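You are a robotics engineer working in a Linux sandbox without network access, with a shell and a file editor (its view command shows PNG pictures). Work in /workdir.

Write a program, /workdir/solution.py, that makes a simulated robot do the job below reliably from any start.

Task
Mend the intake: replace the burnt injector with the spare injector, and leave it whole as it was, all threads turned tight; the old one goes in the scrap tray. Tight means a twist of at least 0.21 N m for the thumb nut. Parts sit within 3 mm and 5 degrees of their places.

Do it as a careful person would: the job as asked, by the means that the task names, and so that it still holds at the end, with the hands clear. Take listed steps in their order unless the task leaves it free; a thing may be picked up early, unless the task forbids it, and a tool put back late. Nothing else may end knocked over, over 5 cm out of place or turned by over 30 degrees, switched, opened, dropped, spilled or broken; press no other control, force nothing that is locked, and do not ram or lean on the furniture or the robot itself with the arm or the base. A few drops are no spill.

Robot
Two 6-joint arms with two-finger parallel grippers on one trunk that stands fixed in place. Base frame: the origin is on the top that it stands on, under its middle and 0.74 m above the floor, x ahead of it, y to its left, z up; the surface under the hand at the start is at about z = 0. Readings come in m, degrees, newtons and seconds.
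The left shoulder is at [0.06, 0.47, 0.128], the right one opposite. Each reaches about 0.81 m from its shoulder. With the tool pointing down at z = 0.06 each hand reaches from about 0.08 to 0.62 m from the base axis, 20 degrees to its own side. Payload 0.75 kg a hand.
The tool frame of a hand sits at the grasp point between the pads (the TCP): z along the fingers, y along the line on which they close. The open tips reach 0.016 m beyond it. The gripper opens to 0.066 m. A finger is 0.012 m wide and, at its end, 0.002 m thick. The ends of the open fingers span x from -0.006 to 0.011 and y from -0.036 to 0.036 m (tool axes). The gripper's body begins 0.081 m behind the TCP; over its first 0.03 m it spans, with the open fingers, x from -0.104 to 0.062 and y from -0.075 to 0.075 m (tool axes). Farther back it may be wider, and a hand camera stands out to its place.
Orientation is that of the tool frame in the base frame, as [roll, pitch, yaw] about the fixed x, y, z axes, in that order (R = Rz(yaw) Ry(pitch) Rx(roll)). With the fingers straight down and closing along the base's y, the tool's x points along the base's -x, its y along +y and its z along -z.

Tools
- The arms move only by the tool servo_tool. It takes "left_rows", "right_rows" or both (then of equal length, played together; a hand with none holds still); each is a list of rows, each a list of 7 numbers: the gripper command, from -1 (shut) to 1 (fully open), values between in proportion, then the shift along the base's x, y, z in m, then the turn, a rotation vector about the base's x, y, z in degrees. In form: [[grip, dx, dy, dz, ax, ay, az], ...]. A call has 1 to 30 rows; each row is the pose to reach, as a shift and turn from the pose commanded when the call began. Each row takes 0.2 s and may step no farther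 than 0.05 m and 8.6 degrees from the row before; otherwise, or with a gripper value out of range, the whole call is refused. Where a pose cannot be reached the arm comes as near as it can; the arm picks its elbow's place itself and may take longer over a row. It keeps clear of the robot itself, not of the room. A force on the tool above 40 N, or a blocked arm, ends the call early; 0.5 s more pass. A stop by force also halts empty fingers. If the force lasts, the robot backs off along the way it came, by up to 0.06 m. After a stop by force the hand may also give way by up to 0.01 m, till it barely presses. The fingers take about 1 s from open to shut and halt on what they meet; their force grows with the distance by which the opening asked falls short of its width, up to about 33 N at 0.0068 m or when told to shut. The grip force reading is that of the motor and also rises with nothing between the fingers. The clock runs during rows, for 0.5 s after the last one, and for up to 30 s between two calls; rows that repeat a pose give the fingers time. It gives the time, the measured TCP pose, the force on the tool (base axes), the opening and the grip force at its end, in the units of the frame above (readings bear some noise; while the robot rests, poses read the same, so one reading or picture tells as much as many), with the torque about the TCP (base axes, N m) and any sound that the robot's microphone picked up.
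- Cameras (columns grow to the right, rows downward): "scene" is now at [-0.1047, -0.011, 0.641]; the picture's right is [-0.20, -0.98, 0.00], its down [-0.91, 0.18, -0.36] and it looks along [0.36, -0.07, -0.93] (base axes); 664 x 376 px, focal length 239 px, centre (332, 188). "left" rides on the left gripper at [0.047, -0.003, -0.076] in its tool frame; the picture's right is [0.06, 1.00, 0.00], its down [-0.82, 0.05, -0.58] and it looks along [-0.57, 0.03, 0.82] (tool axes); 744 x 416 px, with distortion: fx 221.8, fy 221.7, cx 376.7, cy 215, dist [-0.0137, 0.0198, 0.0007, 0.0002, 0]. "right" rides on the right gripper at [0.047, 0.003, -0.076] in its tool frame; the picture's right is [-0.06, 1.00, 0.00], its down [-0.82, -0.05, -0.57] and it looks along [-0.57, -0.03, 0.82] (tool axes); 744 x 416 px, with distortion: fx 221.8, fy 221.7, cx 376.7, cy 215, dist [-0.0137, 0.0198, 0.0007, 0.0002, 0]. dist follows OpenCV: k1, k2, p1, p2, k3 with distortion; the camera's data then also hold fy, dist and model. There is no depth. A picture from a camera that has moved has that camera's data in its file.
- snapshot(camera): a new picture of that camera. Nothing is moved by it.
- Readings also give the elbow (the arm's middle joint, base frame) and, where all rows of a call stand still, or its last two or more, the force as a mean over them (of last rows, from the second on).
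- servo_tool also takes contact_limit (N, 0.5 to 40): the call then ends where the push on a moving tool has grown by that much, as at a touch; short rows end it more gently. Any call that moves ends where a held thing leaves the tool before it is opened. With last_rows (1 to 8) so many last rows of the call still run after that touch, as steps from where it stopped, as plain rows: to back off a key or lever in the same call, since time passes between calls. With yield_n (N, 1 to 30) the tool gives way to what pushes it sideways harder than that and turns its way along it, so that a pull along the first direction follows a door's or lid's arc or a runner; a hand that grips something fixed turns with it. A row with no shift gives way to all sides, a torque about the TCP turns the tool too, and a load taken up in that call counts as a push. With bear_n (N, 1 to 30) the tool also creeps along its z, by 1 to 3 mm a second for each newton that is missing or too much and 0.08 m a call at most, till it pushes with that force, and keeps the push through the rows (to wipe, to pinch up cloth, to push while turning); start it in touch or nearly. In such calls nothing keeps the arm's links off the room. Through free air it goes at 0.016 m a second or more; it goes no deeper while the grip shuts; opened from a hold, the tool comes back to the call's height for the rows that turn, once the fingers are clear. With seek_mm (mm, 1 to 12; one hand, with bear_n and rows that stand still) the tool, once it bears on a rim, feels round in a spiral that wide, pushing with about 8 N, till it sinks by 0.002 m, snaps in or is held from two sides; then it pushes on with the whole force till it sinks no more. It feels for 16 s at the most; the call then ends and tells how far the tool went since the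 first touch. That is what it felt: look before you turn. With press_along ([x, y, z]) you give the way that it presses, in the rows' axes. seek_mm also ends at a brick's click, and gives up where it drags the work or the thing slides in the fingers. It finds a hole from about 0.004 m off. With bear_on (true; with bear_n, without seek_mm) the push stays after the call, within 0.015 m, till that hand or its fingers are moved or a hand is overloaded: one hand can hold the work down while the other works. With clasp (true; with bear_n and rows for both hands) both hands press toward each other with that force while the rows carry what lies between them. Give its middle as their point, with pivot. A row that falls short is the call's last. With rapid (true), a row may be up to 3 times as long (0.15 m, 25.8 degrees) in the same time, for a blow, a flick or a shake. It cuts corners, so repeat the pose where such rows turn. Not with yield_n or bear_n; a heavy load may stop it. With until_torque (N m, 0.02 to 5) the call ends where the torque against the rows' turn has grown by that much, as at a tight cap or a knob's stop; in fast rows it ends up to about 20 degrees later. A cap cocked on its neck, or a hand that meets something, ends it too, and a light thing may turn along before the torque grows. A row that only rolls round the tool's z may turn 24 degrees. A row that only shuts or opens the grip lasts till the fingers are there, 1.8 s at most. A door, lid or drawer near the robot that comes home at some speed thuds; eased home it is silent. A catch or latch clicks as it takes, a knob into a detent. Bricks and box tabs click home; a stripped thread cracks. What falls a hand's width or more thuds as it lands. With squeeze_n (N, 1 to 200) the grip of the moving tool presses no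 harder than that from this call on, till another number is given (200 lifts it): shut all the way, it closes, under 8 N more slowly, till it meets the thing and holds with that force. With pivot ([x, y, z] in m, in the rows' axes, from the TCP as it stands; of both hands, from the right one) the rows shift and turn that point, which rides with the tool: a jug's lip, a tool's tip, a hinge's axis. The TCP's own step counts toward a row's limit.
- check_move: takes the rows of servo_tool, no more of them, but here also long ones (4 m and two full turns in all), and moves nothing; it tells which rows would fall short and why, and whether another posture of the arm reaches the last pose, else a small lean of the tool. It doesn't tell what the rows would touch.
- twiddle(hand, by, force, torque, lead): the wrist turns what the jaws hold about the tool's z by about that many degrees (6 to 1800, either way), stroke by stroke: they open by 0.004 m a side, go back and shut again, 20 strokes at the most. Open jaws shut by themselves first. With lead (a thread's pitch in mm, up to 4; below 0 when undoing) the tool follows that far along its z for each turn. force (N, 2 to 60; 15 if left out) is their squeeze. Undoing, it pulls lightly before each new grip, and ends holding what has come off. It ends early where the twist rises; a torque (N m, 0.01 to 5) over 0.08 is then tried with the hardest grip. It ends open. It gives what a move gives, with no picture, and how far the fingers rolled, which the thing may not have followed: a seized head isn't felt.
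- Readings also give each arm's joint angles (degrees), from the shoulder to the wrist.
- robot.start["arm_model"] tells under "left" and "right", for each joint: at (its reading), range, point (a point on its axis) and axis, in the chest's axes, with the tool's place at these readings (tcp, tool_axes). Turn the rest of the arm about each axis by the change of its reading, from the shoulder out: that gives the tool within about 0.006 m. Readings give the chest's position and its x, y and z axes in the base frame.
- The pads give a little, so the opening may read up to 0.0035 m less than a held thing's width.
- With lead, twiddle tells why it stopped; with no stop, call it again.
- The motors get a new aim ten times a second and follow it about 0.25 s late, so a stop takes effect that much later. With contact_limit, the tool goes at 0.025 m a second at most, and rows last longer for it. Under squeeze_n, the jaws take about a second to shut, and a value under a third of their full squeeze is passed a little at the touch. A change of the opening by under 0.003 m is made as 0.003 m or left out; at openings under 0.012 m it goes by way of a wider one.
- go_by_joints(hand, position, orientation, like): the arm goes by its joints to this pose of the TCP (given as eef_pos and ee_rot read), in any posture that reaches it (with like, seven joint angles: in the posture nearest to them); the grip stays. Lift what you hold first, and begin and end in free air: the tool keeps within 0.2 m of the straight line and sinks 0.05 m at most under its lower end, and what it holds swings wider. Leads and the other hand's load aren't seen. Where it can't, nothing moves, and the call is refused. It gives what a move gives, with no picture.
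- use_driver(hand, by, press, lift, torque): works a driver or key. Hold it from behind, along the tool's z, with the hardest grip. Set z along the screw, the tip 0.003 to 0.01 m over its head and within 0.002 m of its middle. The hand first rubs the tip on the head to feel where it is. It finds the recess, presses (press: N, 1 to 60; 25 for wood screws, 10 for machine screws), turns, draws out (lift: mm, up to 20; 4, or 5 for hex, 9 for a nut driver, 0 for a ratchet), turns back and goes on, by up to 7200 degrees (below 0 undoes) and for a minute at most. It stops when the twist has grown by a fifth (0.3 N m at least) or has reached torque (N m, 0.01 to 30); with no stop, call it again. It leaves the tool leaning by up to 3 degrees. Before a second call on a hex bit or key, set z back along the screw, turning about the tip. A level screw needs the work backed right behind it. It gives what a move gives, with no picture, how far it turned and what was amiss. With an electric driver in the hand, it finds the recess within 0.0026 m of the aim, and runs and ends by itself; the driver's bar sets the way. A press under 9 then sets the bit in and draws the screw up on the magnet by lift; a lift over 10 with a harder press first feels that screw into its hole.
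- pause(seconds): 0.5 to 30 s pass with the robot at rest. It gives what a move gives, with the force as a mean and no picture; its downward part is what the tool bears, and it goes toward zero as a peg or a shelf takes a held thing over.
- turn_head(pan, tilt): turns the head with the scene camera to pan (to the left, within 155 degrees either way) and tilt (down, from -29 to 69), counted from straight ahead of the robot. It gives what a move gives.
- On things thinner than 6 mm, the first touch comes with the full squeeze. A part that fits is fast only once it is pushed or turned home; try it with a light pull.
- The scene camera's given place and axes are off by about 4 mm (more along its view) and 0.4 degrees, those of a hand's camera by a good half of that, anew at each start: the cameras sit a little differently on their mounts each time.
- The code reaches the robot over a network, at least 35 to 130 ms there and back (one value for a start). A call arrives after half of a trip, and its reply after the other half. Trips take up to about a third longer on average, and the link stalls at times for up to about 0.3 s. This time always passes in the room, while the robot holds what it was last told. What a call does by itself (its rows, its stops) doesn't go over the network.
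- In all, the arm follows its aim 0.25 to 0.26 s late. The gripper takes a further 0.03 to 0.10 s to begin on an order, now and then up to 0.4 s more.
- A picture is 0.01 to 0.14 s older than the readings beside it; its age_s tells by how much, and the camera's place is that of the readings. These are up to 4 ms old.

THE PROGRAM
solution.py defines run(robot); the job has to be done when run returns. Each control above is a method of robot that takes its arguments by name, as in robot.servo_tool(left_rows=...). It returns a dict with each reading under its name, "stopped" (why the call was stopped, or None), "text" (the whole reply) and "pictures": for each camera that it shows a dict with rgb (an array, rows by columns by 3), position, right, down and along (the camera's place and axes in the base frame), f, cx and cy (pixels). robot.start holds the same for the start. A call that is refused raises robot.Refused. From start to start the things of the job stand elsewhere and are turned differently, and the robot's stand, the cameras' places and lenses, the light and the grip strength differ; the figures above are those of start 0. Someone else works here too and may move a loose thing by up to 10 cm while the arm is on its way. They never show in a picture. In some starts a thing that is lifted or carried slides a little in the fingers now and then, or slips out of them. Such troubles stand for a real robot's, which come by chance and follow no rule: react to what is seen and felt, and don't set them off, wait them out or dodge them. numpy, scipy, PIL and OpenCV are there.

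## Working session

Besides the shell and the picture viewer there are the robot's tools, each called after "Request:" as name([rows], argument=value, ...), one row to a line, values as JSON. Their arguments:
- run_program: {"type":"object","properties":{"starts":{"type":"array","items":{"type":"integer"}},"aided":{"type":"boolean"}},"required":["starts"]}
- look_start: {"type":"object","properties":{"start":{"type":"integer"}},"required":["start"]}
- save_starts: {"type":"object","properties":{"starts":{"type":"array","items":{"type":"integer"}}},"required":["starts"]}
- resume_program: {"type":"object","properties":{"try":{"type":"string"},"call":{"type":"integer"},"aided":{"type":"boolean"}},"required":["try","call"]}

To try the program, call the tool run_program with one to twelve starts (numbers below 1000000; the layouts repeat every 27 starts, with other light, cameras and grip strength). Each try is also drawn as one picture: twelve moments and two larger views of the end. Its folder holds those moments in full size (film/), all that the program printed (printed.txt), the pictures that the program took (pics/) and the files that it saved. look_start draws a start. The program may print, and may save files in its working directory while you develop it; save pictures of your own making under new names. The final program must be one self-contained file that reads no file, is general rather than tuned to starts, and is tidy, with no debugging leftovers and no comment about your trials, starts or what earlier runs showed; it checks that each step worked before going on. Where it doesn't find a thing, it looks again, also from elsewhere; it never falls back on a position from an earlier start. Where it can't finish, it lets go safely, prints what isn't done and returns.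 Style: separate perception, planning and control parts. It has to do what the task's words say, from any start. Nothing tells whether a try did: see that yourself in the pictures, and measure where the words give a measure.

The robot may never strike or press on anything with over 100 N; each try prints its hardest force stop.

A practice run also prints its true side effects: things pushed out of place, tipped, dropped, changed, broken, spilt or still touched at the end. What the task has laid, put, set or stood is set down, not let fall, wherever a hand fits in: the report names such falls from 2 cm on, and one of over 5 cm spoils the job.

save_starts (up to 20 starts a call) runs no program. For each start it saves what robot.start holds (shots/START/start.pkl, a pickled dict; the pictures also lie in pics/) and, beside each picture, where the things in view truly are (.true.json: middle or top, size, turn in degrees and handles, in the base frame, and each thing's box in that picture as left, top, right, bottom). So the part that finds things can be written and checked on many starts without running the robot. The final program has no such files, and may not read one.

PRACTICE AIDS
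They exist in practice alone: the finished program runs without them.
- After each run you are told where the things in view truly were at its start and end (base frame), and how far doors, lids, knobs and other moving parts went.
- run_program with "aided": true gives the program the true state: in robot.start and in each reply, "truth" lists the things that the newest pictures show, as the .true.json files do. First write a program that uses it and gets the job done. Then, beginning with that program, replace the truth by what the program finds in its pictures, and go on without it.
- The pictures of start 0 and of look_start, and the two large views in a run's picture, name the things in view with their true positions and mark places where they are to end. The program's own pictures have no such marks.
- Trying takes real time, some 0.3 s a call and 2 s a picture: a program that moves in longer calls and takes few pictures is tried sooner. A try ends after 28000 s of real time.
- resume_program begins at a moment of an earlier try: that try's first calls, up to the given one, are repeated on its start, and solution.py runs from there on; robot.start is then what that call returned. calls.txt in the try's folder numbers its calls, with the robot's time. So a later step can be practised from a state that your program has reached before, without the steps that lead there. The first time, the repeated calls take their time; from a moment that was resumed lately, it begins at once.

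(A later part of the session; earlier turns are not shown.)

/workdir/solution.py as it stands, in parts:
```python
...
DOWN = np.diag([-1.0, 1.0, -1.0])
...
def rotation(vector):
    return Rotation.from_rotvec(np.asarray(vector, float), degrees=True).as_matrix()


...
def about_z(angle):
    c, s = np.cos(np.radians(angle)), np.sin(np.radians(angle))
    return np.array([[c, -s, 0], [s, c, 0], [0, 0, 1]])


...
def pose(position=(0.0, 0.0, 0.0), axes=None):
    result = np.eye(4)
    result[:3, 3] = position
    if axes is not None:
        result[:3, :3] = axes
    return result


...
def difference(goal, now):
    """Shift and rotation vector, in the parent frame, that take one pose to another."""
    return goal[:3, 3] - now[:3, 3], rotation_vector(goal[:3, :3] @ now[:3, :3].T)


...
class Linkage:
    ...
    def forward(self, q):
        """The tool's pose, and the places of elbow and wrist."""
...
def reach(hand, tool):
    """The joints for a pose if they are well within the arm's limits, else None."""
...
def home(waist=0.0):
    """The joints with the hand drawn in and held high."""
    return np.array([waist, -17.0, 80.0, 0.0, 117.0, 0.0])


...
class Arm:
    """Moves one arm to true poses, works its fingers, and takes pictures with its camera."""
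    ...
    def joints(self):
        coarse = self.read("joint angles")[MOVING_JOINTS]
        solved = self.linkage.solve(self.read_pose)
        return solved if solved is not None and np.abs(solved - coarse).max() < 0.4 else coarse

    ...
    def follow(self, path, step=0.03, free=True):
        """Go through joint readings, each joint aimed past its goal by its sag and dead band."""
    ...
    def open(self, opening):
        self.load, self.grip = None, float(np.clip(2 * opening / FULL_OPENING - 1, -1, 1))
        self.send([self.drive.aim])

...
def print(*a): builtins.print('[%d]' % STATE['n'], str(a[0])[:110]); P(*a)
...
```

```bash
cd /workdir/dev; cat src/38_scene.py src/40_arm.py src/60_control.py
```

```text
# ======================================================================================
# Perception, part 5: what is known of the scene
# ======================================================================================

CLOSE_RANGE = 0.24


class Scene:
    """The things of the job and their believed poses; a pose is None while a thing is lost or held."""

    def __init__(self, shoulders):
        self.intake = Thing("intake", INTAKE, [((-0.032, 0.046, 0.012), RED), ((0, -0.036, 0.157), BRASS)])
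        self.tray = Thing("scrap tray", TRAY, [((0, 0, 0.03), RED)], solids=TRAY_WALLS)
        patches = [((x, y, z), PAPER) for x in (-0.1, 0, 0.1) for y, z in ((-0.05, 0.08), (0.03, 0))]
        self.leaflet = Thing("leaflet", LEAFLET, patches, solids=LEAFLET_SPACE)
        self.nut, self.cap = a_nut(), a_cap()
        self.burnt = an_injector("burnt injector", BROWN, (52, 36, 22))
        self.spare = an_injector("spare injector", YELLOW, (140, 140, 140))
        self.parts = [self.nut, self.cap, self.burnt, self.spare]
        self.robot = [Body(MAST, np.eye(4)), *(Body(ARM_FOOT, pose(place * [1, 1, 0])) for place in shoulders)]
        self.bench, self.bench_points, self.free_places = None, np.zeros((0, 3)), []

    def solids(self, *without):
        things = [self.intake, self.tray, self.leaflet, *self.parts]
        return self.robot + [thing.solid for thing in things if thing.frame is not None and thing not in without]

    def landmarks(self):
        """The bodies that are fixed to the intake, and all the others."""
        fixed = [self.intake, *(part for part in self.parts if part.seated)]
        return [thing.body for thing in fixed if thing.frame is not None], self.solids(*fixed)

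    def seat_of(self, part):
        return self.intake.frame @ part.seat

    def assume_assembled(self):
        for part in (self.nut, self.cap, self.burnt):
            part.frame, part.seated, part.inspected = self.seat_of(part), True, True

    def lose(self, thing, near=None):
        if thing.frame is not None or near is not None:
            thing.last_place = near if thing.frame is None else thing.frame[:3, 3]
        thing.frame = None
        if thing in self.parts:
            thing.seated = thing.inspected = False

    def ground(self, place):
        """The height of what a small thing would lie on there."""
        bodies = [thing.solid for thing in (self.intake, self.tray) if thing.frame is not None]
        return max(0.0, 0.03 - cast(bodies, np.r_[place[:2], 0.03], -Z[None])[0][0])

    def map_bench(self, view):
        """Add what an overview shows of the bench to its outline."""
        self.bench_points = np.vstack([self.bench_points, Finder(view, self.robot).bench_places()])
        if len(self.bench_points) > 200:
            self.bench = Region(self.bench_points)

    def map_free_places(self, view):
        """Note the places of the bench that show bare, but for what known things hide."""
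        finder = Finder(view, self.solids())
        disc = np.array([[x, y, 0] for x in range(-5, 6) for y in range(-5, 6) if x * x + y * y <= 26]) * 0.01
        grid = np.array(list(itertools.product(np.arange(-0.3, 0.8, 0.04), np.arange(-0.6, 0.61, 0.04), [0.0])))
        self.free_places = [place for place in grid[self.bench.depth(grid) > 0.06]
                            if finder.unclaimed(place + disc).mean() > 0.9]

    def perches(self, thing):
        """Poses off the level ground in which a part may have come to rest."""
        if thing not in self.parts:
            return []
        frames = [self.intake.frame @ hole for hole in REST_HOLES if thing.stemmed]
        if not any(part.seated and part.seat[2, 3] == thing.seat[2, 3] for part in self.parts):
            frames += [shifted(self.seat_of(thing), share * thing.entry * Z) for share in (0, 0.5, 1)]
        return [frame @ upright((0, 0, 0), yaw) for frame in frames for yaw in range(0, 360, 30)]

    def find(self, view, thing):
        """Look for a thing anywhere in a picture; True if it shows."""
        finder = Finder(view, self.solids(thing) + view.own)
        if thing is self.leaflet:
            finder.keep_to(self.bench)
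        sighting = finder.find(thing, self.bench, self.ground, self.perches(thing))
        if sighting is None:
            return False
        thing.frame = sighting.frame
        if thing in self.parts:
            thing.seated, thing.inspected = False, norm(thing.body.middle - view.eye) < CLOSE_RANGE
            if thing.inspected:
                self.track(view, thing)
        return True

    def track(self, view, thing, shift=2 * MM, lift=1.5 * MM):
        """Follow a thing that should be near its believed pose; True if it is there."""
        body, others = thing.body, self.solids(thing) + view.own
        middle, tilt = body.middle, 0.5 if thing.frame[2, 2] > 0.995 else 3.0
        shifts, turns = [shift * X, shift * Y, lift * Z], [tilt * X, tilt * Y, 5 * Z]
        match = fit(view, [body], others, middle, freedom(middle, shifts, turns))
        if thing in self.parts and match.merit < 0.62:
            loose = fit(view, [body], others, middle, freedom(middle, (shift + 3 * MM) * np.eye(3), 12 * np.eye(3)))
            match = loose if loose.merit > match.merit + 0.08 else match
        if match.merit > LEAST_MERIT:
            thing.frame = match.motion @ thing.frame
            thing.level()
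        return match.merit > LEAST_MERIT

    def track_in_hand(self, view, tool, load):
        """Follow a held part, whose frame is given in the tool's, as it slides between the pads."""
        body, others = load.moved(tool), self.solids() + view.own[:len(FINGERS)]
        pad, (x, y, z) = apply(tool, PAD), tool[:3, :3].T
        matches = [fit(view, [body], others, pad, freedom(pad, [way * x, 0.3 * MM * y, way * z],
                                                          [0.5 * x, turn * y, 0.5 * z, turn * body.frame[:3, 2]]))
                   for way, turn in ((1.2 * MM, 2.0), (4 * MM, 10.0))]
        match = matches[1] if matches[1].merit > matches[0].merit + 0.04 else matches[0]
        if match.merit > LEAST_MERIT:
            load.frame = inverse(tool) @ match.motion @ body.frame
        return match.merit > LEAST_MERIT

    def check_seat(self, view, part):
        """Measure a part that should be at its seat, and note whether it is home; None if it doesn't show."""
        if not self.track(view, part, 0.5 * MM, 2.5 * MM):
            return None
        seat = self.seat_of(part)
        shift, turn = difference(part.frame, seat)
        highest = THREAD_LENGTH if part is self.nut else 0.0
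        askew = angle_between(part.frame[:3, 2], Z) if part.round else norm(turn)
        part.seated = norm(shift[:2]) < 2.5 * MM and -3 * MM < shift[2] < highest + 2.5 * MM and askew < 3.2
        part.inspected = True
        if part.seated:
            part.frame = upright(seat[:3, 3] + np.clip(shift[2], 0, highest) * Z, heading(part.frame[:, 0]))
        return part.seated

    def check_twist(self, view, part):
        """Note whether a seated part that is mostly hidden has been turned, going by its colours."""
        finder, seat = Finder(view, self.solids(part) + view.own), self.seat_of(part)
        evidence = {angle: finder.evidence(Body(part.shapes, seat @ upright((0, 0, 0), angle)))[0]
                    for angle in range(-45, 46)}
        best = max(evidence, key=evidence.get)
        if abs(best) > 4 and evidence[best] > evidence[0] + 40:
            part.frame, part.seated = seat @ upright((0, 0, 0), best), False
        return part.seated

    def on_stud(self):
        shift = difference(self.nut.frame, self.seat_of(self.nut))[0]
        return norm(shift[:2]) < 4 * MM and abs(shift[2]) < self.nut.entry

    def in_tray(self, part):
        if self.tray.frame is None:
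            return False
        return bool(np.all(np.abs(apply(inverse(self.tray.frame), part.body.middle)) < (0.06, 0.045, 0.05)))


# ======================================================================================
# Planning, part 1: the arms' kinematics
# ======================================================================================

MOVING_JOINTS = [0, 1, 3, 4, 5, 6]


class Linkage:
    """An arm with waist, shoulder, elbow and a three-joint wrist, measured from its model."""

    def __init__(self, model, chest):
        points, at = np.array(model["point"]) + chest, np.array(model["at"])
        self.side = float(np.sign(model["axis"][0][2]))
        self.shoulder, elbow, wrist = points[1], points[3], points[5]
        self.upper, self.fore = norm(elbow - self.shoulder), norm(wrist - elbow)
        self.hand = norm(np.array(model["tcp"]) + chest - wrist)
        upper_arm = about_z(-self.side * at[0]) @ (elbow - self.shoulder)
        self.crook = float(np.degrees(np.arctan2(upper_arm[0], upper_arm[2]))) - at[1]
        self.limits = np.array(model["range"])[MOVING_JOINTS]

    def forward(self, q):
        """The tool's pose, and the places of elbow and wrist."""
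        waist = about_z(self.side * q[0])
        elbow = self.shoulder + self.upper * (waist @ about_y(q[1] + self.crook))[:, 2]
        forearm = waist @ about_y(q[1] + q[2])
        wrist = elbow + self.fore * forearm[:, 2]
        axes = forearm @ about_z(self.side * q[3]) @ about_y(q[4]) @ about_z(self.side * q[5])
        return pose(wrist + self.hand * axes[:, 2], axes), elbow, wrist

    def spheres(self, q):
        """Middles and radii that cover the links; the upper arm runs straight, then crooks to the elbow."""
        _, elbow, wrist = self.forward(q)
        crook = self.shoulder + self.upper * (about_z(self.side * q[0]) @ about_y(q[1]))[:, 2]
        middles = np.vstack([np.linspace(self.shoulder, crook, 16)[6:], np.linspace(elbow, wrist, 10)])
        return middles, np.r_[np.linspace(0.033, 0.04, 10), np.full(10, 0.05)]

    def solve(self, tool):
        """Joint angles (elbow up, wrist bent down) for a tool pose, or None beyond reach."""
        reach = tool[:3, 3] - self.hand * tool[:3, 2] - self.shoulder
        span = norm(reach)
        if not 0.1 < span < self.upper + self.fore:
            return None
        bend = np.arccos((span ** 2 - self.upper ** 2 - self.fore ** 2) / (2 * self.upper * self.fore))
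        lean = np.arctan2(norm(reach[:2]), reach[2])
        lean -= np.arctan2(self.fore * np.sin(bend), self.upper + self.fore * np.cos(bend))
        waist, shoulder, elbow = heading(reach), np.degrees(lean) - self.crook, np.degrees(bend) + self.crook
        rest = (about_z(waist) @ about_y(shoulder + elbow)).T @ tool[:3, :3]
        roll, spin = heading(rest[:2, 2]), heading([-rest[2, 0], rest[2, 1]])
        pitch = np.degrees(np.arccos(np.clip(rest[2, 2], -1, 1)))
        return np.array([self.side * waist, shoulder, elbow, self.side * roll, pitch, self.side * spin])

    def jacobian(self, q):
        """The tool's shift (m) and turn (degrees) for one degree of each joint."""
        tool = self.forward(q)[0]
        return np.column_stack([np.concatenate(difference(self.forward(q + 1e-3 * e)[0], tool)) / 1e-3
                                for e in np.eye(6)])


# ======================================================================================
# Control, part 1: one arm with its hand and camera
# ======================================================================================

class Setback(Exception):
    """A step went wrong in a way that can be made good."""


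class DeadEnd(Exception):
    """The job can't go on."""


class Drive:
    """Tracks the pose that an arm is commanded to, and how far its joints lag behind that.

    A joint comes to rest short of its command by a sag, plus a dead band against its last
    direction. A Kalman filter learns both, and any error in the commanded pose, from free moves.
    """

    BAND = np.array([0.27, 0.55, 0.5, 0.25, 0.25, 0.35])
    SAG = np.array([0.1, 0.4, 0.5, 0.3, 0.3, 0.15])

    def __init__(self, linkage, joints):
        self.linkage, self.joints = linkage, joints
        self.sag, self.band = np.zeros(6), self.BAND.copy()
        self.covariance = np.diag(np.r_[np.zeros(6), self.SAG, 0.35 * self.BAND] ** 2)
        self.aim, self.exact = None, False
        self.restart(linkage.forward(joints)[0], exact=False)

    def restart(self, aim, exact):
        """Begin anew from a commanded pose that is known exactly, or roughly."""
        self.aim, self.exact = aim, exact
        self.covariance[:6, :] = self.covariance[:, :6] = 0
        self.covariance[:6, :6] = np.diag(np.array([4.0, 4.0, 5.0, 1.0, 1.0, 0.6]) * (0.02 if exact else 1)) ** 2

    def aimed_joints(self, joints):
        shift, turn = difference(self.aim, self.linkage.forward(joints)[0])
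        solved = self.linkage.solve(self.aim)
        if solved is None:
            return joints + np.linalg.lstsq(self.linkage.jacobian(joints), np.r_[shift, turn], rcond=1e-4)[0]
        return joints + wrap(solved - joints)

    def strain(self, joints):
        return self.aimed_joints(joints) - joints - self.sag

    def learn(self, joints, direction):
        """Take in where the joints came to rest; direction is -1 to 1, and 0 where one stood still."""
        kept = np.exp(-0.002 - norm((joints - self.joints)[1:5]) / 90.0)
        fade = np.r_[np.ones(6), np.full(6, kept), np.ones(6)]
        self.joints, self.sag = joints, self.sag * kept
        growth = np.r_[np.full(3, 0.02), np.full(3, 0.002), np.sqrt(1 - kept ** 2) * self.SAG,
                       (0.02 + 0.2 * np.sqrt(1 - kept ** 2)) * self.BAND]
        self.covariance = self.covariance * np.outer(fade, fade) + np.diag(growth ** 2)
        to_base = np.eye(6) * MM
        to_base[3:, 3:] = self.aim[:3, :3]
        slopes = np.hstack([-np.linalg.solve(self.linkage.jacobian(joints), to_base), np.eye(6), np.diag(direction)])
        surprise = self.strain(joints) - direction * self.band
        noise = np.diag((0.1 + (1 - np.abs(direction)) * self.band) ** 2)
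        if surprise @ np.linalg.solve(slopes @ self.covariance @ slopes.T + noise, surprise) > 60:
            self.covariance[:6, :6] += np.diag([8.0, 8.0, 8.0, 1.5, 1.5, 1.5]) ** 2
        gain = self.covariance @ slopes.T @ np.linalg.inv(slopes @ self.covariance @ slopes.T + noise)
        change = gain @ surprise
        self.covariance -= gain @ slopes @ self.covariance
        self.aim = pose(self.aim[:3, 3] + change[:3] * MM, self.aim[:3, :3] @ rotation(change[3:6]))
        self.sag += change[6:12]
        self.band = np.clip(self.band + change[12:], 0.2 * self.BAND, 3.5 * self.BAND)


class Arm:
    """Moves one arm to true poses, works its fingers, and takes pictures with its camera."""

    def __init__(self, robot, hand):
        self.robot, self.hand, self.reading = robot, hand, robot.start
        self.linkage = Linkage(robot.start["arm_model"][hand], np.array(robot.start["chest position"]))
        self.estimate = HandEstimate(self.linkage)
        self.drive = Drive(self.linkage, self.joints)
        self.grip = 1.0
        self.load, self.width = None, 0.0

    def read(self, name):
        return np.array(self.reading[f"{self.hand}_{name}"], float)

    @property
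    def read_pose(self):
        return pose(self.read("eef_pos"), Rotation.from_euler("xyz", self.read("ee_rot"), degrees=True).as_matrix())

    @property
    def joints(self):
        coarse = self.read("joint angles")[MOVING_JOINTS]
        solved = self.linkage.solve(self.read_pose)
        return solved if solved is not None and np.abs(solved - coarse).max() < 0.4 else coarse

    @property
    def tool(self):
        return self.estimate.tool(self.joints)

    @property
    def opening(self):
        return float(self.read("opening"))

    def picture(self):
        view = View(self.robot.snapshot(camera=self.hand)["pictures"][self.hand])
        if self.estimate.mount is None:
            self.estimate.measure_mount(view, self.read_pose, self.opening)
        self.estimate.age(self.joints)
        self.estimate.place(view, self.opening, self.load)
        return view

    def anchor(self):
        """Give the robot the believed command outright, so that it is known exactly."""
        aim = self.drive.aim
        angles = Rotation.from_matrix(aim[:3, :3]).as_euler("xyz", degrees=True)
        try:
            self.reading = self.robot.go_by_joints(hand=self.hand, position=aim[:3, 3].tolist(),
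                                                   orientation=angles.tolist(), like=self.read("joint angles").tolist())
        except self.robot.Refused:
            return
        self.drive.restart(aim, exact=True)

    def send(self, aims, **options):
        """Play commanded poses as the rows of one call; True if it ended at the torque asked for."""
        rows = [[self.grip, *np.concatenate(difference(aim, self.drive.aim)).tolist()] for aim in aims]
        self.reading = self.robot.servo_tool(**{f"{self.hand}_rows": rows}, **options)
        self.drive.aim, stopped = aims[-1], self.reading["stopped"] or ""
        if stopped:
            self.drive.restart(self.read_pose, exact=False)
        if self.load and ("left the tool" in stopped or self.opening < self.width - 6 * MM):
            self.load = None
            raise Setback("the part slipped out of the fingers")
        if stopped and not ("until_torque" in options and "torque grew" in stopped):
            raise Setback(stopped)
        return bool(stopped)

    def command(self, aims, step=0.03, roll=22.5, **options):
        """Command joint angles in turn, with as many rows between them as the limits ask for."""
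        rows, last = [], self.drive.aimed_joints(self.joints)
        for aim in aims:
            rolling = np.abs(aim - last)[:5].max() < 1e-6
            for count in itertools.count(1):
                poses = [self.linkage.forward(joints)[0] for joints in np.linspace(last, aim, count + 1)]
                if np.abs(aim - last).max() / count < 24 and all(
                        norm(shift) < step and norm(turn) < (roll if rolling else 7.5)
                        for shift, turn in map(difference, poses[1:], poses)):
                    break
            rows, last = rows + poses[1:], aim
        while rows:
            turned = np.cumsum([norm(turn) for _, turn in map(difference, rows, [self.drive.aim, *rows])])
            count = min(30, int(np.sum(turned < 175)))
            if self.send(rows[:count], **options):
                return True
            rows = rows[count:]
        return False

    def follow(self, path, step=0.03, free=True):
        """Go through joint readings, each joint aimed past its goal by its sag and dead band."""
        drive, before, last, aims = self.drive, self.joints, self.joints, []
        direction = np.clip(drive.strain(last) / drive.band, -1, 1)
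        run = np.zeros(6)
        for joints in path:
            change = joints - last
            direction = np.clip(direction + change / 0.04, -1, 1)
            run = np.where(change * run > 0, run + change, change)
            aims.append(joints + drive.sag + direction * drive.band)
            last = joints
        self.command(aims, step)
        if free:
            moved = (np.abs(self.joints - before) > 0.12) | (np.abs(run) > 0.12)
            drive.learn(self.joints, np.where(moved & (np.abs(direction) == 1), direction, 0.0))

    def line(self, goal, step=0.008, free=True):
        """Move the tool straight to a pose."""
        start = self.tool
        shift, turn = difference(goal, start)
        count = int(np.ceil(max(norm(shift) / step, norm(turn) / 6.0, 1)))
        path = [self.estimate.joints_for(between(start, goal, (k + 1) / count)) for k in range(count)]
        if any(joints is None or np.abs(joints - self.joints).max() > 100 for joints in path):
            raise Setback("the way is out of reach")
        self.follow(path, max(1.6 * step, 0.015), free)

    def settle(self, goal, within=0.9 * MM, tries=3):
        """Correct the tool's pose until it is close to the goal."""
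        for _ in range(tries):
            shift, turn = difference(goal, self.tool)
            if norm(shift * [1, 1, 0.5]) < within and norm(turn) < 0.7:
                return
            self.line(goal)

    def press_down(self, goal, beyond, step=3 * MM):
        """Sink toward a pose in small steps until something holds the tool up; False if nothing did."""
        for height in np.arange(self.tool[2, 3] - goal[2, 3] - step, -beyond - 2 * step, -step):
            self.line(shifted(goal, height * Z), free=False)
            if self.tool[2, 3] - goal[2, 3] - height > 3 * MM:
                return True
        return False

    def ease(self):
        """Stop pressing, and stay."""
        self.line(shifted(self.tool, 0.2 * MM * Z), free=False)

    def roll(self, spin, pace=22.5, **options):
        """Turn the last joint alone to an angle; True if it ended at the torque asked for."""
        return self.command([np.r_[self.drive.aimed_joints(self.joints)[:5], spin]], roll=pace, **options)

    def open(self, opening):
        self.load, self.grip = None, float(np.clip(2 * opening / FULL_OPENING - 1, -1, 1))
        self.send([self.drive.aim])

    def shut(self, width, squeeze=200):
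        """Pinch something; False if what lies between the fingers hasn't that width."""
        self.width, self.grip = width, -1.0
        self.send([self.drive.aim], squeeze_n=squeeze)
        return -4 * MM < self.opening - width < 1.5 * MM
```

```bash
cd /workdir/dev; cat dbg.py; echo ------; cat mis.py; echo -----; cat lib.py; echo ----; cat t7.py; echo ---; cat rep.py; echo; cat ed.py; ls; ls ../runs | tail -30
```

```text
# ---- development harness (not part of the final program)
import pickle, time, functools, traceback
np.set_printoptions(suppress=True, linewidth=220, precision=1)
LOG = []; STATE = dict(t0=time.process_time(), m=None, truth={}, n=0, t=0.)
import builtins
_F = []
def _f():
    if not _F: _F.append(open('dbg.txt', 'w'))
    return _F[0]
def P(*a): builtins.print('[%3d %4.0f]' % (STATE['n'], STATE['t']), *a, file=_f(), flush=True)
def print(*a): builtins.print('[%d]' % STATE['n'], str(a[0])[:110]); P(*a)
def tr(name):
    t = STATE['truth'].get(name)
    return '' if t is None else 'TRUE %s y%s t%s' % (np.array(t.get('centre', t.get('top'))) * 1000, t['yaw'], t.get('tilt'))
def fr(f): return 'None' if f is None else '%s y%.1f t%.1f' % (f[:3, 3] * 1000, heading(f[:, 0]), angle_between(f[:3, 2], Z))
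def hook(cls, name):
    def deco(fn):
        old = getattr(cls, name); setattr(cls, name, lambda self, *a, **k: fn(old, self, *a, **k))
    return deco
LAST = []
_fit = fit
def fit(*a, **k):
    m = _fit(*a, **k); LAST.append(m); return m
def shares():
    s = ' '.join('%.2f/%d' % (m.share, m.count) for m in LAST); LAST.clear(); return s
def keep(view, tag):
    m = STATE['m']; sc = m.scene
    LOG.append(dict(tag='%d %s' % (STATE['n'], tag), rgb=view.rgb, frame=view.frame, focal=view.focal, centre=view.centre, lens=view.lens,
                    things={t.name: t.frame for t in [sc.intake, sc.tray, sc.leaflet, *sc.parts]}, truth=dict(STATE['truth']),
                    tool=m.arm and m.arm.tool, opening=m.arm and m.arm.opening, load=m.arm and m.arm.load and m.arm.load.frame))
@hook(HandEstimate, 'observe')
def _(old, self, view, *a):
    LAST.clear(); before = self.tool(self.joints); r = old(self, view, *a); s, t = difference(self.tool(self.joints), before)
    P('  look#%d' % len(LOG), shares(), r, s * 1000, t); return r
@hook(Explorer, 'look')
def _(old, self, *a, **k):
    v = old(self, *a, **k); keep(v, self.arm.hand); return v
@hook(Explorer, 'overview')
def _(old, self, pan):
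    v = old(self, pan); keep(v, 'head%d' % pan); return v
@hook(Scene, 'find')
def _(old, self, view, thing):
    LAST.clear(); r = old(self, view, thing); P('  find#%d' % (len(LOG) - 1), thing.name, r, fr(thing.frame), shares(), tr(thing.name.replace('scrap tray', 'intake scrap'))); return r
@hook(Scene, 'track')
def _(old, self, view, thing, *a):
    n = len(LAST); r = old(self, view, thing, *a); P('  track', thing.name, r, fr(thing.frame), ' '.join('%.2f/%d' % (m.share, m.count) for m in LAST[n:]), tr(thing.name)); return r
@hook(Scene, 'track_in_hand')
def _(old, self, view, tool, load):
    LAST.clear(); b = load.frame; r = old(self, view, tool, load); s, t = difference(load.frame, b)
    name = next(p.name for p in self.parts if p.shapes is load.shapes)
    P('  inhand', r, shares(), s * 1000, t, fr(tool @ load.frame), tr(name)); return r
@hook(Planner, 'transfer')
def _(old, self, part, spots, at):
    t0 = time.process_time(); g, s = old(self, part, spots, at)
    P('TRANSFER', part.name, g and (g.hand, 'lean %.0f' % lean(part.frame @ g.frame), 'yaw %.0f' % heading(-(part.frame @ g.frame)[:, 0]), round(g.width, 4), round(g.cost, 1)), 'stop', s and fr(s.frame), '%.1fs' % (time.process_time() - t0)); return g, s
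@hook(Planner, 'spot_for')
def _(old, self, *a):
    r = old(self, *a); s = r and r[1]; P('SPOT', s and fr(s.frame), s and s.entry, s and 'lean %.0f' % lean(s.frame @ r[0].frame)); return r
@hook(Planner, 'strokes')
def _(old, self):
    s = old(self); P('STROKES', s); return s
@hook(Arm, 'press_down')
def _(old, self, goal, *a):
    e0 = difference(self.tool, goal)[0] * 1000; r = old(self, goal, *a); P('  press', r, 'from', e0, 'to', difference(self.tool, goal)[0] * 1000, 'F', self.read('wrist_force')); return r
@hook(Arm, 'shut')
def _(old, self, *a):
    r = old(self, *a); P('  shut', r, round(self.opening * 1000, 1), self.read('finger_force'), self.tool[:3, 3] * 1000); return r
@hook(Mechanic, 'turn_nut')
def _(old, self, *a, **k):
    r = old(self, *a, **k); P('  turn', r, 'j7 %.0f rise %.1f' % (self.arm.joints[5], self.nut_rise() * 1000), 'F', self.arm.read('wrist_force'), 'Tz', self.arm.read('torque')[2], tr('thumb nut')); return r
@hook(Mechanic, 'nut_is_free')
def _(old, self):
    r = old(self); P('  free', r); return r
@hook(Mechanic, '__init__')
def _(old, self, robot):
    old(self, robot); STATE['m'] = self
class Spy:
    def __init__(self, robot): self._r = robot; self.start = robot.start; self.Refused = robot.Refused
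    def __getattr__(self, name):
        f = getattr(self._r, name)
        def call(**k):
            if MISCHIEF: k = MISCHIEF(self, name, k) or k
            r = f(**k); STATE['n'] += 1; STATE['t'] = r.get('time_s', STATE['t'])
            for t in r.get('truth', []): STATE['truth'][t['name']] = t
            if r.get('stopped'): P('  STOP', r['stopped'][:90])
            extra = [l for l in r.get('text', '').split('\n') if 'sound' in l or 'heard' in l or 'short' in l]
            if extra: P('  TEXT', extra)
            return r
        return call
MISCHIEF = None
_run = run
def run(robot):
    try: _run(Spy(robot))
    except Exception: builtins.print(traceback.format_exc()[-700:]); P(traceback.format_exc())
    finally:
        pickle.dump(LOG, open('log.pkl', 'wb')); P('cpu %.0f s, looks %d' % (time.process_time() - STATE['t0'], len(LOG)))
------

import random as _r, os as _os
_rng = _r.Random(_os.urandom(8))
MIS = dict(part=_rng.choice(MIS_PARTS), carry=_rng.choice([1, 2]), phase=_rng.choice(['lift', 'travel', 'over']), done=False, n=0, last=None, calls=0)
if 'injector' in MIS['part']: MIS['carry'] = 1
def MISCHIEF(spy, name, k):
    m = STATE['m']
    if MIS['done'] or name != 'servo_tool' or not (m and m.arm and m.arm.load): return
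    if next(p.name for p in m.scene.parts if p.shapes is m.arm.load.shapes) != MIS['part']: return
    if m.arm.load is not MIS['last']: MIS['last'] = m.arm.load; MIS['n'] += 1; MIS['calls'] = 0
    MIS['calls'] += 1
    if MIS['n'] != MIS['carry'] or MIS['calls'] != dict(lift=1, travel=2, over=3)[MIS['phase']]: return
    MIS['done'] = True; key = m.arm.hand + '_rows'; rows = k[key]
    cut = 0 if MIS['phase'] == 'over' else _rng.randrange(len(rows) // 3, len(rows))
    print('DROP %s carry %d %s row %d/%d' % (MIS['part'], MIS['carry'], MIS['phase'], cut, len(rows)))
    new = rows[:cut + 1] + [[0.5] + rows[cut][1:]] * 3 + [[-1.0] + rows[cut][1:]] * 2
    spy._r.servo_tool(**{key: new[-30:]}) if len(new) <= 30 else None
    base = np.array(rows[cut][1:]); Rb = rotation(base[3:])
    return {key: [[-1.0, *(np.array(r[1:4]) - base[:3]).tolist(), *rotation_vector(rotation(r[4:]) @ Rb.T).tolist()] for r in rows[cut:]]} if len(new) <= 30 else None
-----
import glob,pickle,sys,numpy as np,cv2
exec(''.join(open(f).read() for f in sorted(glob.glob('/workdir/dev/src/[1-6]*.py'))))
np.set_printoptions(suppress=True, linewidth=220, precision=2)
def load(run):
    return pickle.load(open(glob.glob('/workdir/runs/%s_*'%str(run).zfill(3))[0]+'/log.pkl','rb'))
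def restore(l):
    v=View.__new__(View); v.rgb=l['rgb']; v.frame=l['frame']; v.focal=l['focal']; v.centre=l['centre']; v.lens=l['lens']
    v.size=np.array(v.rgb.shape[1::-1]); v._blurred={}; v.own=[]
    sc=Scene([np.array([.06,.47,.128]),np.array([.06,-.47,.128])])
    for t in [sc.intake,sc.tray,sc.leaflet,*sc.parts]: t.frame=l['things'][t.name]
    if 'head' not in l['tag']: v.own=finger_bodies(l['tool'],l['opening'])
    return v,sc
def overlay(v,bodies,others,crop,scale=6):
    im=cv2.resize(v.rgb[crop[1]:crop[3],crop[0]:crop[2]],None,fx=scale,fy=scale,interpolation=cv2.INTER_CUBIC)
    e=v.edges(bodies,others); px=v.project(e.points); w,tr=v.offsets(e,px,2.0)
    for p,ww,t in zip(px,w,tr):
        q=((p-crop[:2]+0.5)*scale).astype(int); cv2.circle(im,tuple(map(int,q)),2,(0,255,0) if t*np.exp(-.5*(ww/.8)**2)>.5 else (255,0,255),-1)
    return im
from mont import mont
def planner_at(run,i):
    d='/workdir/runs/'+run; L=pickle.load(open(d+'/log.pkl','rb')); v,sc=restore(L[i])
    st=pickle.load(open('/workdir/shots/%d/start.pkl'%(int(run.split('start')[1])%27),'rb'))
    hands={h:HandEstimate(Linkage(st['arm_model'][h],np.array(st['chest position']))) for h in ('left','right')}
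    v0,s0=restore(L[0]); sc.map_bench(v0); keep=[p.frame for p in sc.parts]
    for p in sc.parts[:3]: p.frame=sc.seat_of(p)
    sc.spare.frame=L[3]['things']['spare injector']; sc.map_free_places(v0)
    for p,f in zip(sc.parts,keep): p.frame=f
    return Planner(sc,hands),sc,L
def why(pl,g,frame,solids):
    hand=pl.hands[g.hand]; tool=frame@g.frame
    if lean(tool)>pl.MOST_LEAN: return 'lean'
    out=[]
    for place in (tool,backed(tool,HOVER),shifted(tool,.04*Z)):
        j=reach(hand,place)
        if j is None: return 'reach %s'%(hand.joints_for(place),)
        cs=[clearance(hand,j,g.width+FINGER_ROOM,[])]+[clearance(hand,j,g.width+FINGER_ROOM,[b]) for b in solids]
        out.append('%d:%.1f'%(np.argmin(cs),min(cs)*1000))
    return out
----
from lib import *
import time
pl,sc,L=planner_at('022_start23',27); p=sc.spare
def show(p,goal):
  for k in range(4):
    t0=time.time(); g,s=pl.transfer(p,goal(),'left')
    if g is None: print('none'); break
    print(g.hand,g.width,g.room,'cost %.1f lean %.0f'%(g.cost,lean(p.frame@g.frame)), 'stop',s and ((s.frame[:3,3]*1000).round(),round(s.frame[2,2],2),round(lean(s.frame@g.frame)),s.entry),'%.1fs'%(time.time()-t0))
    if s is None: break
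    p.frame=s.frame
show(p,lambda:pl.seat_spots(p))
---
import sys,glob,re
for r in sys.argv[1:]:
  for d in sorted(glob.glob('/workdir/runs/%s*'%r.zfill(3))):
    print('==',d.split('/')[-1]); T=open(d+'/dbg.txt').read().split('\n'); pr=[]
    for l in T:
        if re.search(r'Setback|Stopped|could not|Traceback|Error|File |TEXT',l) or ('STOP' in l and 'torque grew' not in l) or ('TRANSFER' in l and (not re.search("'lean [0-2]'",l) or 'stop None' not in l)): print('  ',l.rstrip()[:150])
        m=re.search(r'press (\w+) from \[(.*?)\] to \[(.*?)\]',l)
        if m: pr.append('%.0f>%.0f'%(float(m.group(2).split()[2]),float(m.group(3).split()[2])))
    turns=[l for l in T if '  turn ' in l][-2:]
    print('   press',' '.join(pr),'| tight',[re.sub(r'.*turn (\w+) j7 (\S+).*Tz (\S+) .*y(\S+) t.*',r'\1 j\2 T\3 y\4',l) for l in turns],T[-2][11:])

def sub(f,a,b,n=1):
    f='/workdir/dev/src/'+f; s=open(f).read(); assert a in s,(f,a); open(f,'w').write(s.replace(a,b,n))
def cut(f,a,b,new):
    f='/workdir/dev/src/'+f; s=open(f).read(); i=s.index(a); j=s.index(b,i) if b else len(s); open(f,'w').write(s[:i]+new+s[j:])
FP.pkl
P1.pkl
P2.pkl
an1.py
b.sh
ba0.py
c2.py
c3.py
calib.py
dbg.py
ds.py
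e1.py
e10.py
e11.py
e12.py
e2.py
e3.py
e4.py
e5.py
e6.py
e7.py
e8.py
e9.py
ed.py
explib.py
lay.py
lib.py
mis.py
mont.py
pm.py
rep.py
sheet.py
src
src_old1
src_old2
src_old3
t1.py
t2.py
t3.py
t4.py
t5.py
t6.py
t7.py
t8.py
tf.py
tfa.sh
tp.py
z1.py
z2.py
z3.py
z4.py
007_start58
008_start4
009_start4
010_start4
011_start4
012_start4
013_start4
014_start4
015_start4
016_start4
017_start4
018_start4
019_start4
020_start0
021_start1
021_start2
021_start3
021_start5
022_start10
022_start2
022_start23
022_start5
022_start6
022_start8
023_start11
023_start12
023_start13
023_start23
023_start7
023_start9
```

```bash
cd /workdir; ls runs/023_start23; cut -c1-230 runs/023_start23/dbg.txt | sed -n '/TRANSFER spare/,$p' | head -90; grep -h -o "out of reach[^\"]*" runs/023_start23/dbg.txt | head -3
```

```text
calls.txt
dbg.txt
film
film.png
log.pkl
pics
printed.txt
solution.py
[142  214] TRANSFER spare injector ('left', 'lean 0', 'yaw -44', 0.0132, np.float64(3.1)) stop [380.  320.    9.8] y135.0 t90.0 5.6s
[145  227]   look#27 0.62/247 True [-0.8 -0.7  0.7] [-0.3  0.1 -0.1]
[145  227]   track spare injector True [155.1 229.3  11.1] y46.4 t90.0 0.56/182 0.58/180 TRUE [168. 196.   9.] y47.0 t90
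[149  232]   look#28 0.51/221 True [-0.   0.6 -0.5] [-0.2  0.1  0. ]
[149  232]   track spare injector True [154.8 230.3  11.6] y46.7 t90.0 0.58/174 0.59/172 TRUE [168. 196.   9.] y47.0 t90
[152  235]   look#29 0.49/168 True [-0.2  0.1 -0.5] [ 0.   0.1 -0. ]
[152  235]   track spare injector True [154.6 230.5  10.9] y46.8 t90.0 0.54/172 0.56/171 TRUE [168. 196.   9.] y47.0 t90
[156  240]   shut True 14.4 32.7 [166.7 217.7  22.9]
[157  242] SPOT [380.  320.    9.8] y135.0 t90.0 0.0 lean 2
[159  246]   look#30 0.00/0 False [0. 0. 0.] [0. 0. 0.]
[159  246]   inhand True 0.49/116 0.51/118 [0.4 0.  0.1] [-0.1 -0.3 -0.2] [379.9 320.4  27.8] y135.5 t89.6 TRUE [402. 335.  22.] y135.0 t90
[161  248]   look#31 0.00/0 False [0. 0. 0.] [0. 0. 0.]
[161  248]   inhand True 0.50/116 0.52/118 [ 0. -0. -0.] [-0.2 -0.  -0.1] [381.  319.7  15. ] y135.1 t89.8 TRUE [403. 334.   9.] y136.0 t90
[165  252]   press True from [0.5 0.5 5.2] to [0.4 0.2 4.1] F [-2.5  2.1 13.7]
[169  255]   look#32 0.00/0 False [0. 0. 0.] [0. 0. 0.]
[169  255]   track spare injector True [380.5 320.3  14.5] y135.3 t90.0 0.57/168 0.57/173 TRUE [402. 335.   9.] y135.0 t90
[169  255] TRANSFER spare injector ('left', 'lean 45', 'yaw -135', 0.0116, np.float64(7.7)) stop None 3.8s
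[173  268]   look#33 0.52/305 True [-0.4  1.1 -0.9] [ 0.5 -0.2 -0.2]
[173  268]   track spare injector True [382.2 321.7  13.5] y135.6 t90.0 0.55/164 0.57/158 TRUE [402. 335.   9.] y135.0 t90
[176  271]   look#34 0.47/317 True [-0.   0.5 -0.3] [ 0.4  0.1 -0. ]
[176  271]   track spare injector True [381.4 322.1  13.4] y134.6 t90.0 0.57/121 0.57/125 TRUE [402. 335.   9.] y135.0 t90
[179  275]   look#35 0.48/320 True [ 0.2  0.7 -0.7] [ 0.1  0.1 -0. ]
[179  275]   track spare injector True [381.5 321.8  12.9] y135.4 t90.0 0.63/91 TRUE [402. 335.   9.] y135.0 t90
[181  278]   shut True 10.6 33.5 [429.5 368.1  23.1]
[182  280] SPOT None None None
[182  280] SPOT [128.3 355.    4.1] y-135.2 t0.0 0.016 lean 45
[184  286]   look#36 0.89/68 True [0.1 0.5 0. ] [ 0.1 -0.1  0.1]
[184  286]   inhand True 0.39/60 0.42/60 [-0.9 -0.1 -0.4] [-2.  -2.   2.1] [129.9 353.2  40. ] y-137.9 t2.8 TRUE [127. 354.  74.] y135.0 t1
[186  287]   look#37 0.69/93 True [0.1 0.2 0.2] [-0.  -0.2 -0. ]
[186  287]   inhand True 0.39/59 0.43/57 [-0.2 -0.  -0.1] [-0.  -0.2  0.1] [128.1 355.3  25.4] y-135.3 t0.6 TRUE [125. 355.  60.] y138.0 t3
[196  296]   press True from [-0.2 -0.1 20.9] to [ 0.2 -0.3 -0.8] F [ 2.9 -2.2 22.9]
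[200  300]   look#38 0.57/109 True [0.1 0.6 0. ] [0.1 0.1 0. ]
[200  300]   track spare injector True [128.1 355.9   4.9] y-131.4 t0.0 0.69/140 TRUE [124. 355.  38.] y138.0 t0
[200  300] TRANSFER spare injector ('left', 'lean 0', 'yaw -131', 0.0196, np.float64(0.1)) stop None 1.1s
[203  306]   look#39 0.80/207 True [0.9 0.4 0.2] [ 0.  -0.5  0. ]
[203  306]   track spare injector True [127.8 355.2   4.4] y-132.2 t0.0 0.72/128 TRUE [124. 355.  38.] y138.0 t0
[206  309]   look#40 0.72/154 True [ 0.1 -0.1  0.1] [-0.1 -0.2  0.3]
[206  309]   track spare injector True [127.8 355.2   4.5] y-132.5 t0.0 0.77/143 TRUE [124. 355.  38.] y138.0 t0
[207  311]   TEXT ["left hand out of reach, approached as far as the arm can: row 1 (row 1: the arm would meet the robot's body; short by 0.005 m and 0.0 degrees)"]
[208  311]   look#41 0.74/164 True [ 0. -0. -0.] [-0.1 -0.2  0.1]
[208  311]   track spare injector True [127.6 355.1   4.4] y-132.5 t0.0 0.75/149 TRUE [124. 355.  38.] y138.0 t0
[209  312]   TEXT ["left hand out of reach, approached as far as the arm can: row 1 (row 1: the arm would meet the robot's body; short by 0.007 m and 0.0 degrees)"]
[210  313]   TEXT ["left hand out of reach, approached as far as the arm can: row 1 (row 1: the arm would meet the robot's body; short by 0.007 m and 0.0 degrees)"]
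[211  314]   TEXT ["left hand out of reach, approached as far as the arm can: row 1 (row 1: the arm would meet the robot's body; short by 0.007 m and 0.0 degrees)"]
[212  315]   shut False 10.6 33.3 [125.6 354.1  85.2]
[214  318] Setback while trying to fit the spare injector: the fingers missed the spare injector.
[215  318]   look#42 0.75/231 True [-0.1  0.1  0.3] [ 0.  -0.3  0. ]
[215  318]   track spare injector True [127.7 354.7   3.5] y-132.5 t0.0 0.73/124 TRUE [125. 355.  38.] y138.0 t0
[215  318]   find#42 spare injector True [127.7 354.7   3.5] y-132.5 t0.0 0.72/123 0.13/177 0.51/92 0.24/189 0.16/166 0.73/124 TRUE [125. 355.  38.] y138.0 t0
[215  318] TRANSFER spare injector ('left', 'lean 0', 'yaw -132', 0.0196, np.float64(0.1)) stop None 1.3s
[218  325]   look#43 0.77/208 True [-0.1  0.5  0.2] [-0.  -0.2  0.1]
[218  325]   track spare injector True [127.6 355.    3.4] y-132.6 t0.0 0.72/125 TRUE [125. 355.  38.] y138.0 t0
[220  327]   look#44 0.69/154 True [0.4 0.  0.2] [-0.1 -0.3  0.1]
[220  327]   track spare injector True [127.6 355.1   3.9] y-132.5 t0.0 0.74/142 TRUE [125. 355.  38.] y138.0 t0
[221  329]   TEXT ["left hand out of reach, approached as far as the arm can: row 1 (row 1: the arm would meet the robot's body; short by 0.004 m and 0.0 degrees)"]
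[222  329]   look#45 0.66/163 True [-0.3  0.   0. ] [-0.1 -0.2  0.1]
[222  329]   track spare injector True [127.5 355.    4.4] y-132.5 t0.0 0.77/150 TRUE [125. 355.  38.] y138.0 t0
[223  330]   TEXT ["left hand out of reach, approached as far as the arm can: row 1 (row 1: the arm would meet the robot's body; short by 0.009 m and 0.0 degrees)"]
[224  331]   TEXT ["left hand out of reach, approached as far as the arm can: row 1 (row 1: the arm would meet the robot's body; short by 0.008 m and 0.0 degrees)"]
[225  332]   TEXT ["left hand out of reach, approached as far as the arm can: row 1 (row 1: the arm would meet the robot's body; short by 0.008 m and 0.0 degrees)"]
[226  333]   shut False 10.6 32.9 [124.8 353.6  84. ]
[228  336] Setback while trying to fit the spare injector: the fingers missed the spare injector.
[229  336]   look#46 0.75/232 True [-0.   0.1  0.4] [ 0.  -0.2  0. ]
[229  336]   track spare injector True [127.8 354.9   3.8] y-132.4 t0.0 0.71/113 TRUE [125. 355.  38.] y138.0 t0
[229  336]   find#46 spare injector True [127.8 354.9   3.8] y-132.4 t0.0 0.72/120 0.16/181 0.49/95 0.19/170 0.15/159 0.71/113 TRUE [125. 355.  38.] y138.0 t0
[229  336] TRANSFER spare injector ('left', 'lean 0', 'yaw -132', 0.0196, np.float64(0.1)) stop None 1.3s
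[232  342]   look#47 0.74/184 True [0.1 0.4 0.2] [ 0.1 -0.2  0. ]
[232  342]   track spare injector True [127.6 355.1   3.6] y-132.5 t0.0 0.73/128 TRUE [125. 355.  38.] y138.0 t0
[235  345]   look#48 0.71/163 True [ 0.2 -0.3  0.1] [-0.1 -0.3  0.2]
[235  345]   track spare injector True [127.7 354.9   3.9] y-132.6 t0.0 0.74/147 TRUE [125. 355.  38.] y138.0 t0
[236  347]   TEXT ["left hand out of reach, approached as far as the arm can: row 1 (row 1: the arm would meet the robot's body; short by 0.005 m and 0.0 degrees)"]
[237  347]   look#49 0.70/152 True [0.1 0.  0.2] [-0.1 -0.2  0.1]
[237  347]   track spare injector True [127.7 354.9   4.6] y-132.4 t0.0 0.73/144 TRUE [125. 355.  38.] y138.0 t0
[238  348]   TEXT ["left hand out of reach, approached as far as the arm can: row 1 (row 1: the arm would meet the robot's body; short by 0.007 m and 0.0 degrees)"]
[239  349]   TEXT ["left hand out of reach, approached as far as the arm can: row 1 (row 1: the arm would meet the robot's body; short by 0.009 m and 0.0 degrees)"]
[240  350]   TEXT ["left hand out of reach, approached as far as the arm can: row 1 (row 1: the arm would meet the robot's body; short by 0.008 m and 0.0 degrees)"]
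[241  351]   shut False 10.6 33.1 [125.1 353.7  84.2]
[243  354] Setback while trying to fit the spare injector: the fingers missed the spare injector.
[244  354]   look#50 0.75/232 True [-0.1 -0.   0.2] [-0.  -0.2 -0. ]
[244  354]   track spare injector True [127.7 354.6   3.8] y-132.4 t0.0 0.75/119 TRUE [125. 355.  38.] y138.0 t0
[244  354]   find#50 spare injector True [127.7 354.6   3.8] y-132.4 t0.0 0.74/119 0.19/180 0.55/83 0.22/165 0.16/176 0.75/119 TRUE [125. 355.  38.] y138.0 t0
[244  354] TRANSFER spare injector ('left', 'lean 0', 'yaw -132', 0.0196, np.float64(0.1)) stop None 0.9s
[247  360]   look#51 0.78/202 True [-0.   0.2  0.4] [ 0.  -0.2  0.1]
[247  360]   track spare injector True [127.8 354.7   3.7] y-132.7 t0.0 0.75/130 TRUE [125. 355.  38.] y138.0 t0
[250  363]   look#52 0.66/160 True [ 0.3  0.2 -0.2] [-0.  -0.2  0.2]
[250  363]   track spare injector True [127.7 355.    4.1] y-132.4 t0.0 0.73/140 TRUE [125. 355.  38.] y138.0 t0
[251  364]   TEXT ["left hand out of reach, approached as far as the arm can: row 1 (row 1: the arm would meet the robot's body; short by 0.006 m and 0.0 degrees)"]
[252  364]   look#53 0.64/160 True [-0.2  0.2 -0.1] [-0.1 -0.1  0.1]
[252  364]   track spare injector True [127.6 355.    4.5] y-132.5 t0.0 0.76/144 TRUE [125. 355.  38.] y138.0 t0
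[253  366]   TEXT ["left hand out of reach, approached as far as the arm can: row 1 (row 1: the arm would meet the robot's body; short by 0.006 m and 0.0 degrees)"]
out of reach, approached as far as the arm can: row 1 (row 1: the arm would meet the robot's body; short by 0.005 m and 0.0 degrees)
out of reach, approached as far as the arm can: row 1 (row 1: the arm would meet the robot's body; short by 0.007 m and 0.0 degrees)
out of reach, approached as far as the arm can: row 1 (row 1: the arm would meet the robot's body; short by 0.007 m and 0.0 degrees)
```

View /workdir/start0/pics/000_scene.png

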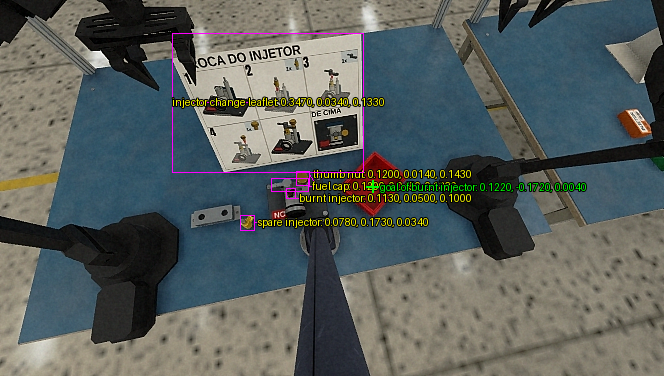

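```bash
cd /workdir/dev; cp -r src src_old4; cat > /tmp/x.py <<'EOF'

def run(robot):
    import pickle, re
    out = []
    rng = np.random.default_rng(0)
    arms = {h: Arm(robot, h) for h in ('left', 'right')}
    for arm in arms.values():
        arm.follow([np.r_[arm.joints[0], home()[1:5], arm.joints[5]], home()])
    for k in range(260):
        hand = ('left', 'right')[k % 2]; arm = arms[hand]; L = arm.linkage; s = 1 if hand == 'left' else -1
        mast = k % 4 >= 2
        for _ in range(200):
            centre = np.zeros(3) if mast else L.shoulder * [1, 1, 0]
            b = s * (rng.uniform(-20, 130) if mast else rng.uniform(-110, 20))
            d = about_z(b)[:, 0]
            axes = rotation(rng.choice([0, 0, 20, 45]) * about_z(rng.uniform(0, 360))[:, 0]) @ about_z(rng.uniform(0, 360)) @ DOWN
            z = rng.choice([0.02, 0.06, 0.13])
            poses = [pose(centre + d * r + z * Z, axes) for r in np.arange(0.26, 0.01, -0.011)]
            js = [reach(arm.estimate, p) for p in poses[:10]]
            if all(j is not None for j in js): break
        way = [L.forward(j)[0] for j in np.linspace(arm.joints, js[0], 7)[1:-1]]
        rows = [[1.0, *np.concatenate(difference(p, arm.drive.aim)).tolist()] for p in way + poses]
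        try: r = robot.check_move(**{hand + '_rows': rows}); t = r['text']
        except robot.Refused as e: t = 'REFUSED ' + str(e)
        out.append(dict(hand=hand, mast=mast, poses=way + poses, text=t))
        if k < 4: print(t)
    pickle.dump(out, open('cm.pkl', 'wb'))
EOF
cat src/[1-6]*.py /tmp/x.py > ../solution.py
```

```text
(no output)
```

Request:
run_program(starts=[23])

```text
start 23: the program ran to its end; ended at 35 s after 262 calls; force stops 0; side effects: none; picture: runs/024_start23/film.png
truly, at the start (base frame, m): spare injector middle [0.168, 0.196, 0.009], turned 47.0 degrees; fuel cap middle [0.12, 0.095, 0.133], turned -90.0 degrees; thumb nut middle [0.12, 0.064, 0.143], turned -90.0 degrees; burnt injector middle [0.113, 0.1, 0.1], turned -90.0 degrees; intake scrap top [0.044, -0.171, 0.004], turned -55.0 degrees
truly, at the end (base frame, m): spare injector middle [0.168, 0.196, 0.009], turned 47.0 degrees; fuel cap middle [0.12, 0.095, 0.133], turned -90.0 degrees; thumb nut middle [0.12, 0.064, 0.143], turned -90.0 degrees; burnt injector middle [0.113, 0.1, 0.1], turned -90.0 degrees; intake scrap top [0.044, -0.171, 0.004], turned -55.0 degrees
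left hand would fall short: row 16, 17, 18, 19, 20, 21, 22, 23, 24, 25, 26, 27, 28 (row 16: the arm would meet the robot's body; short by 0.004 m and 0.0 degrees; no clear posture reaches the last pose from here)
right hand would fall short: row 21, 22, 23, 24, 25, 26, 27, 28 (row 21: the arm would meet the robot's body; short by 0.009 m and 0.0 degrees; no clear posture reaches the last pose from here)
left hand would fall short: row 23, 24, 25, 26, 27, 28 (row 23: the arm would meet the robot's body; short by 0.009 m and 0.0 degrees; no clear posture reaches the last pose from here)
right hand would fall short: row 19, 20, 21, 22, 23, 24, 25, 26, 27, 28 (row 19: the arm would meet the robot's body; short by 0.011 m and 0.0 degrees; no clear posture reaches the last pose from here)
```

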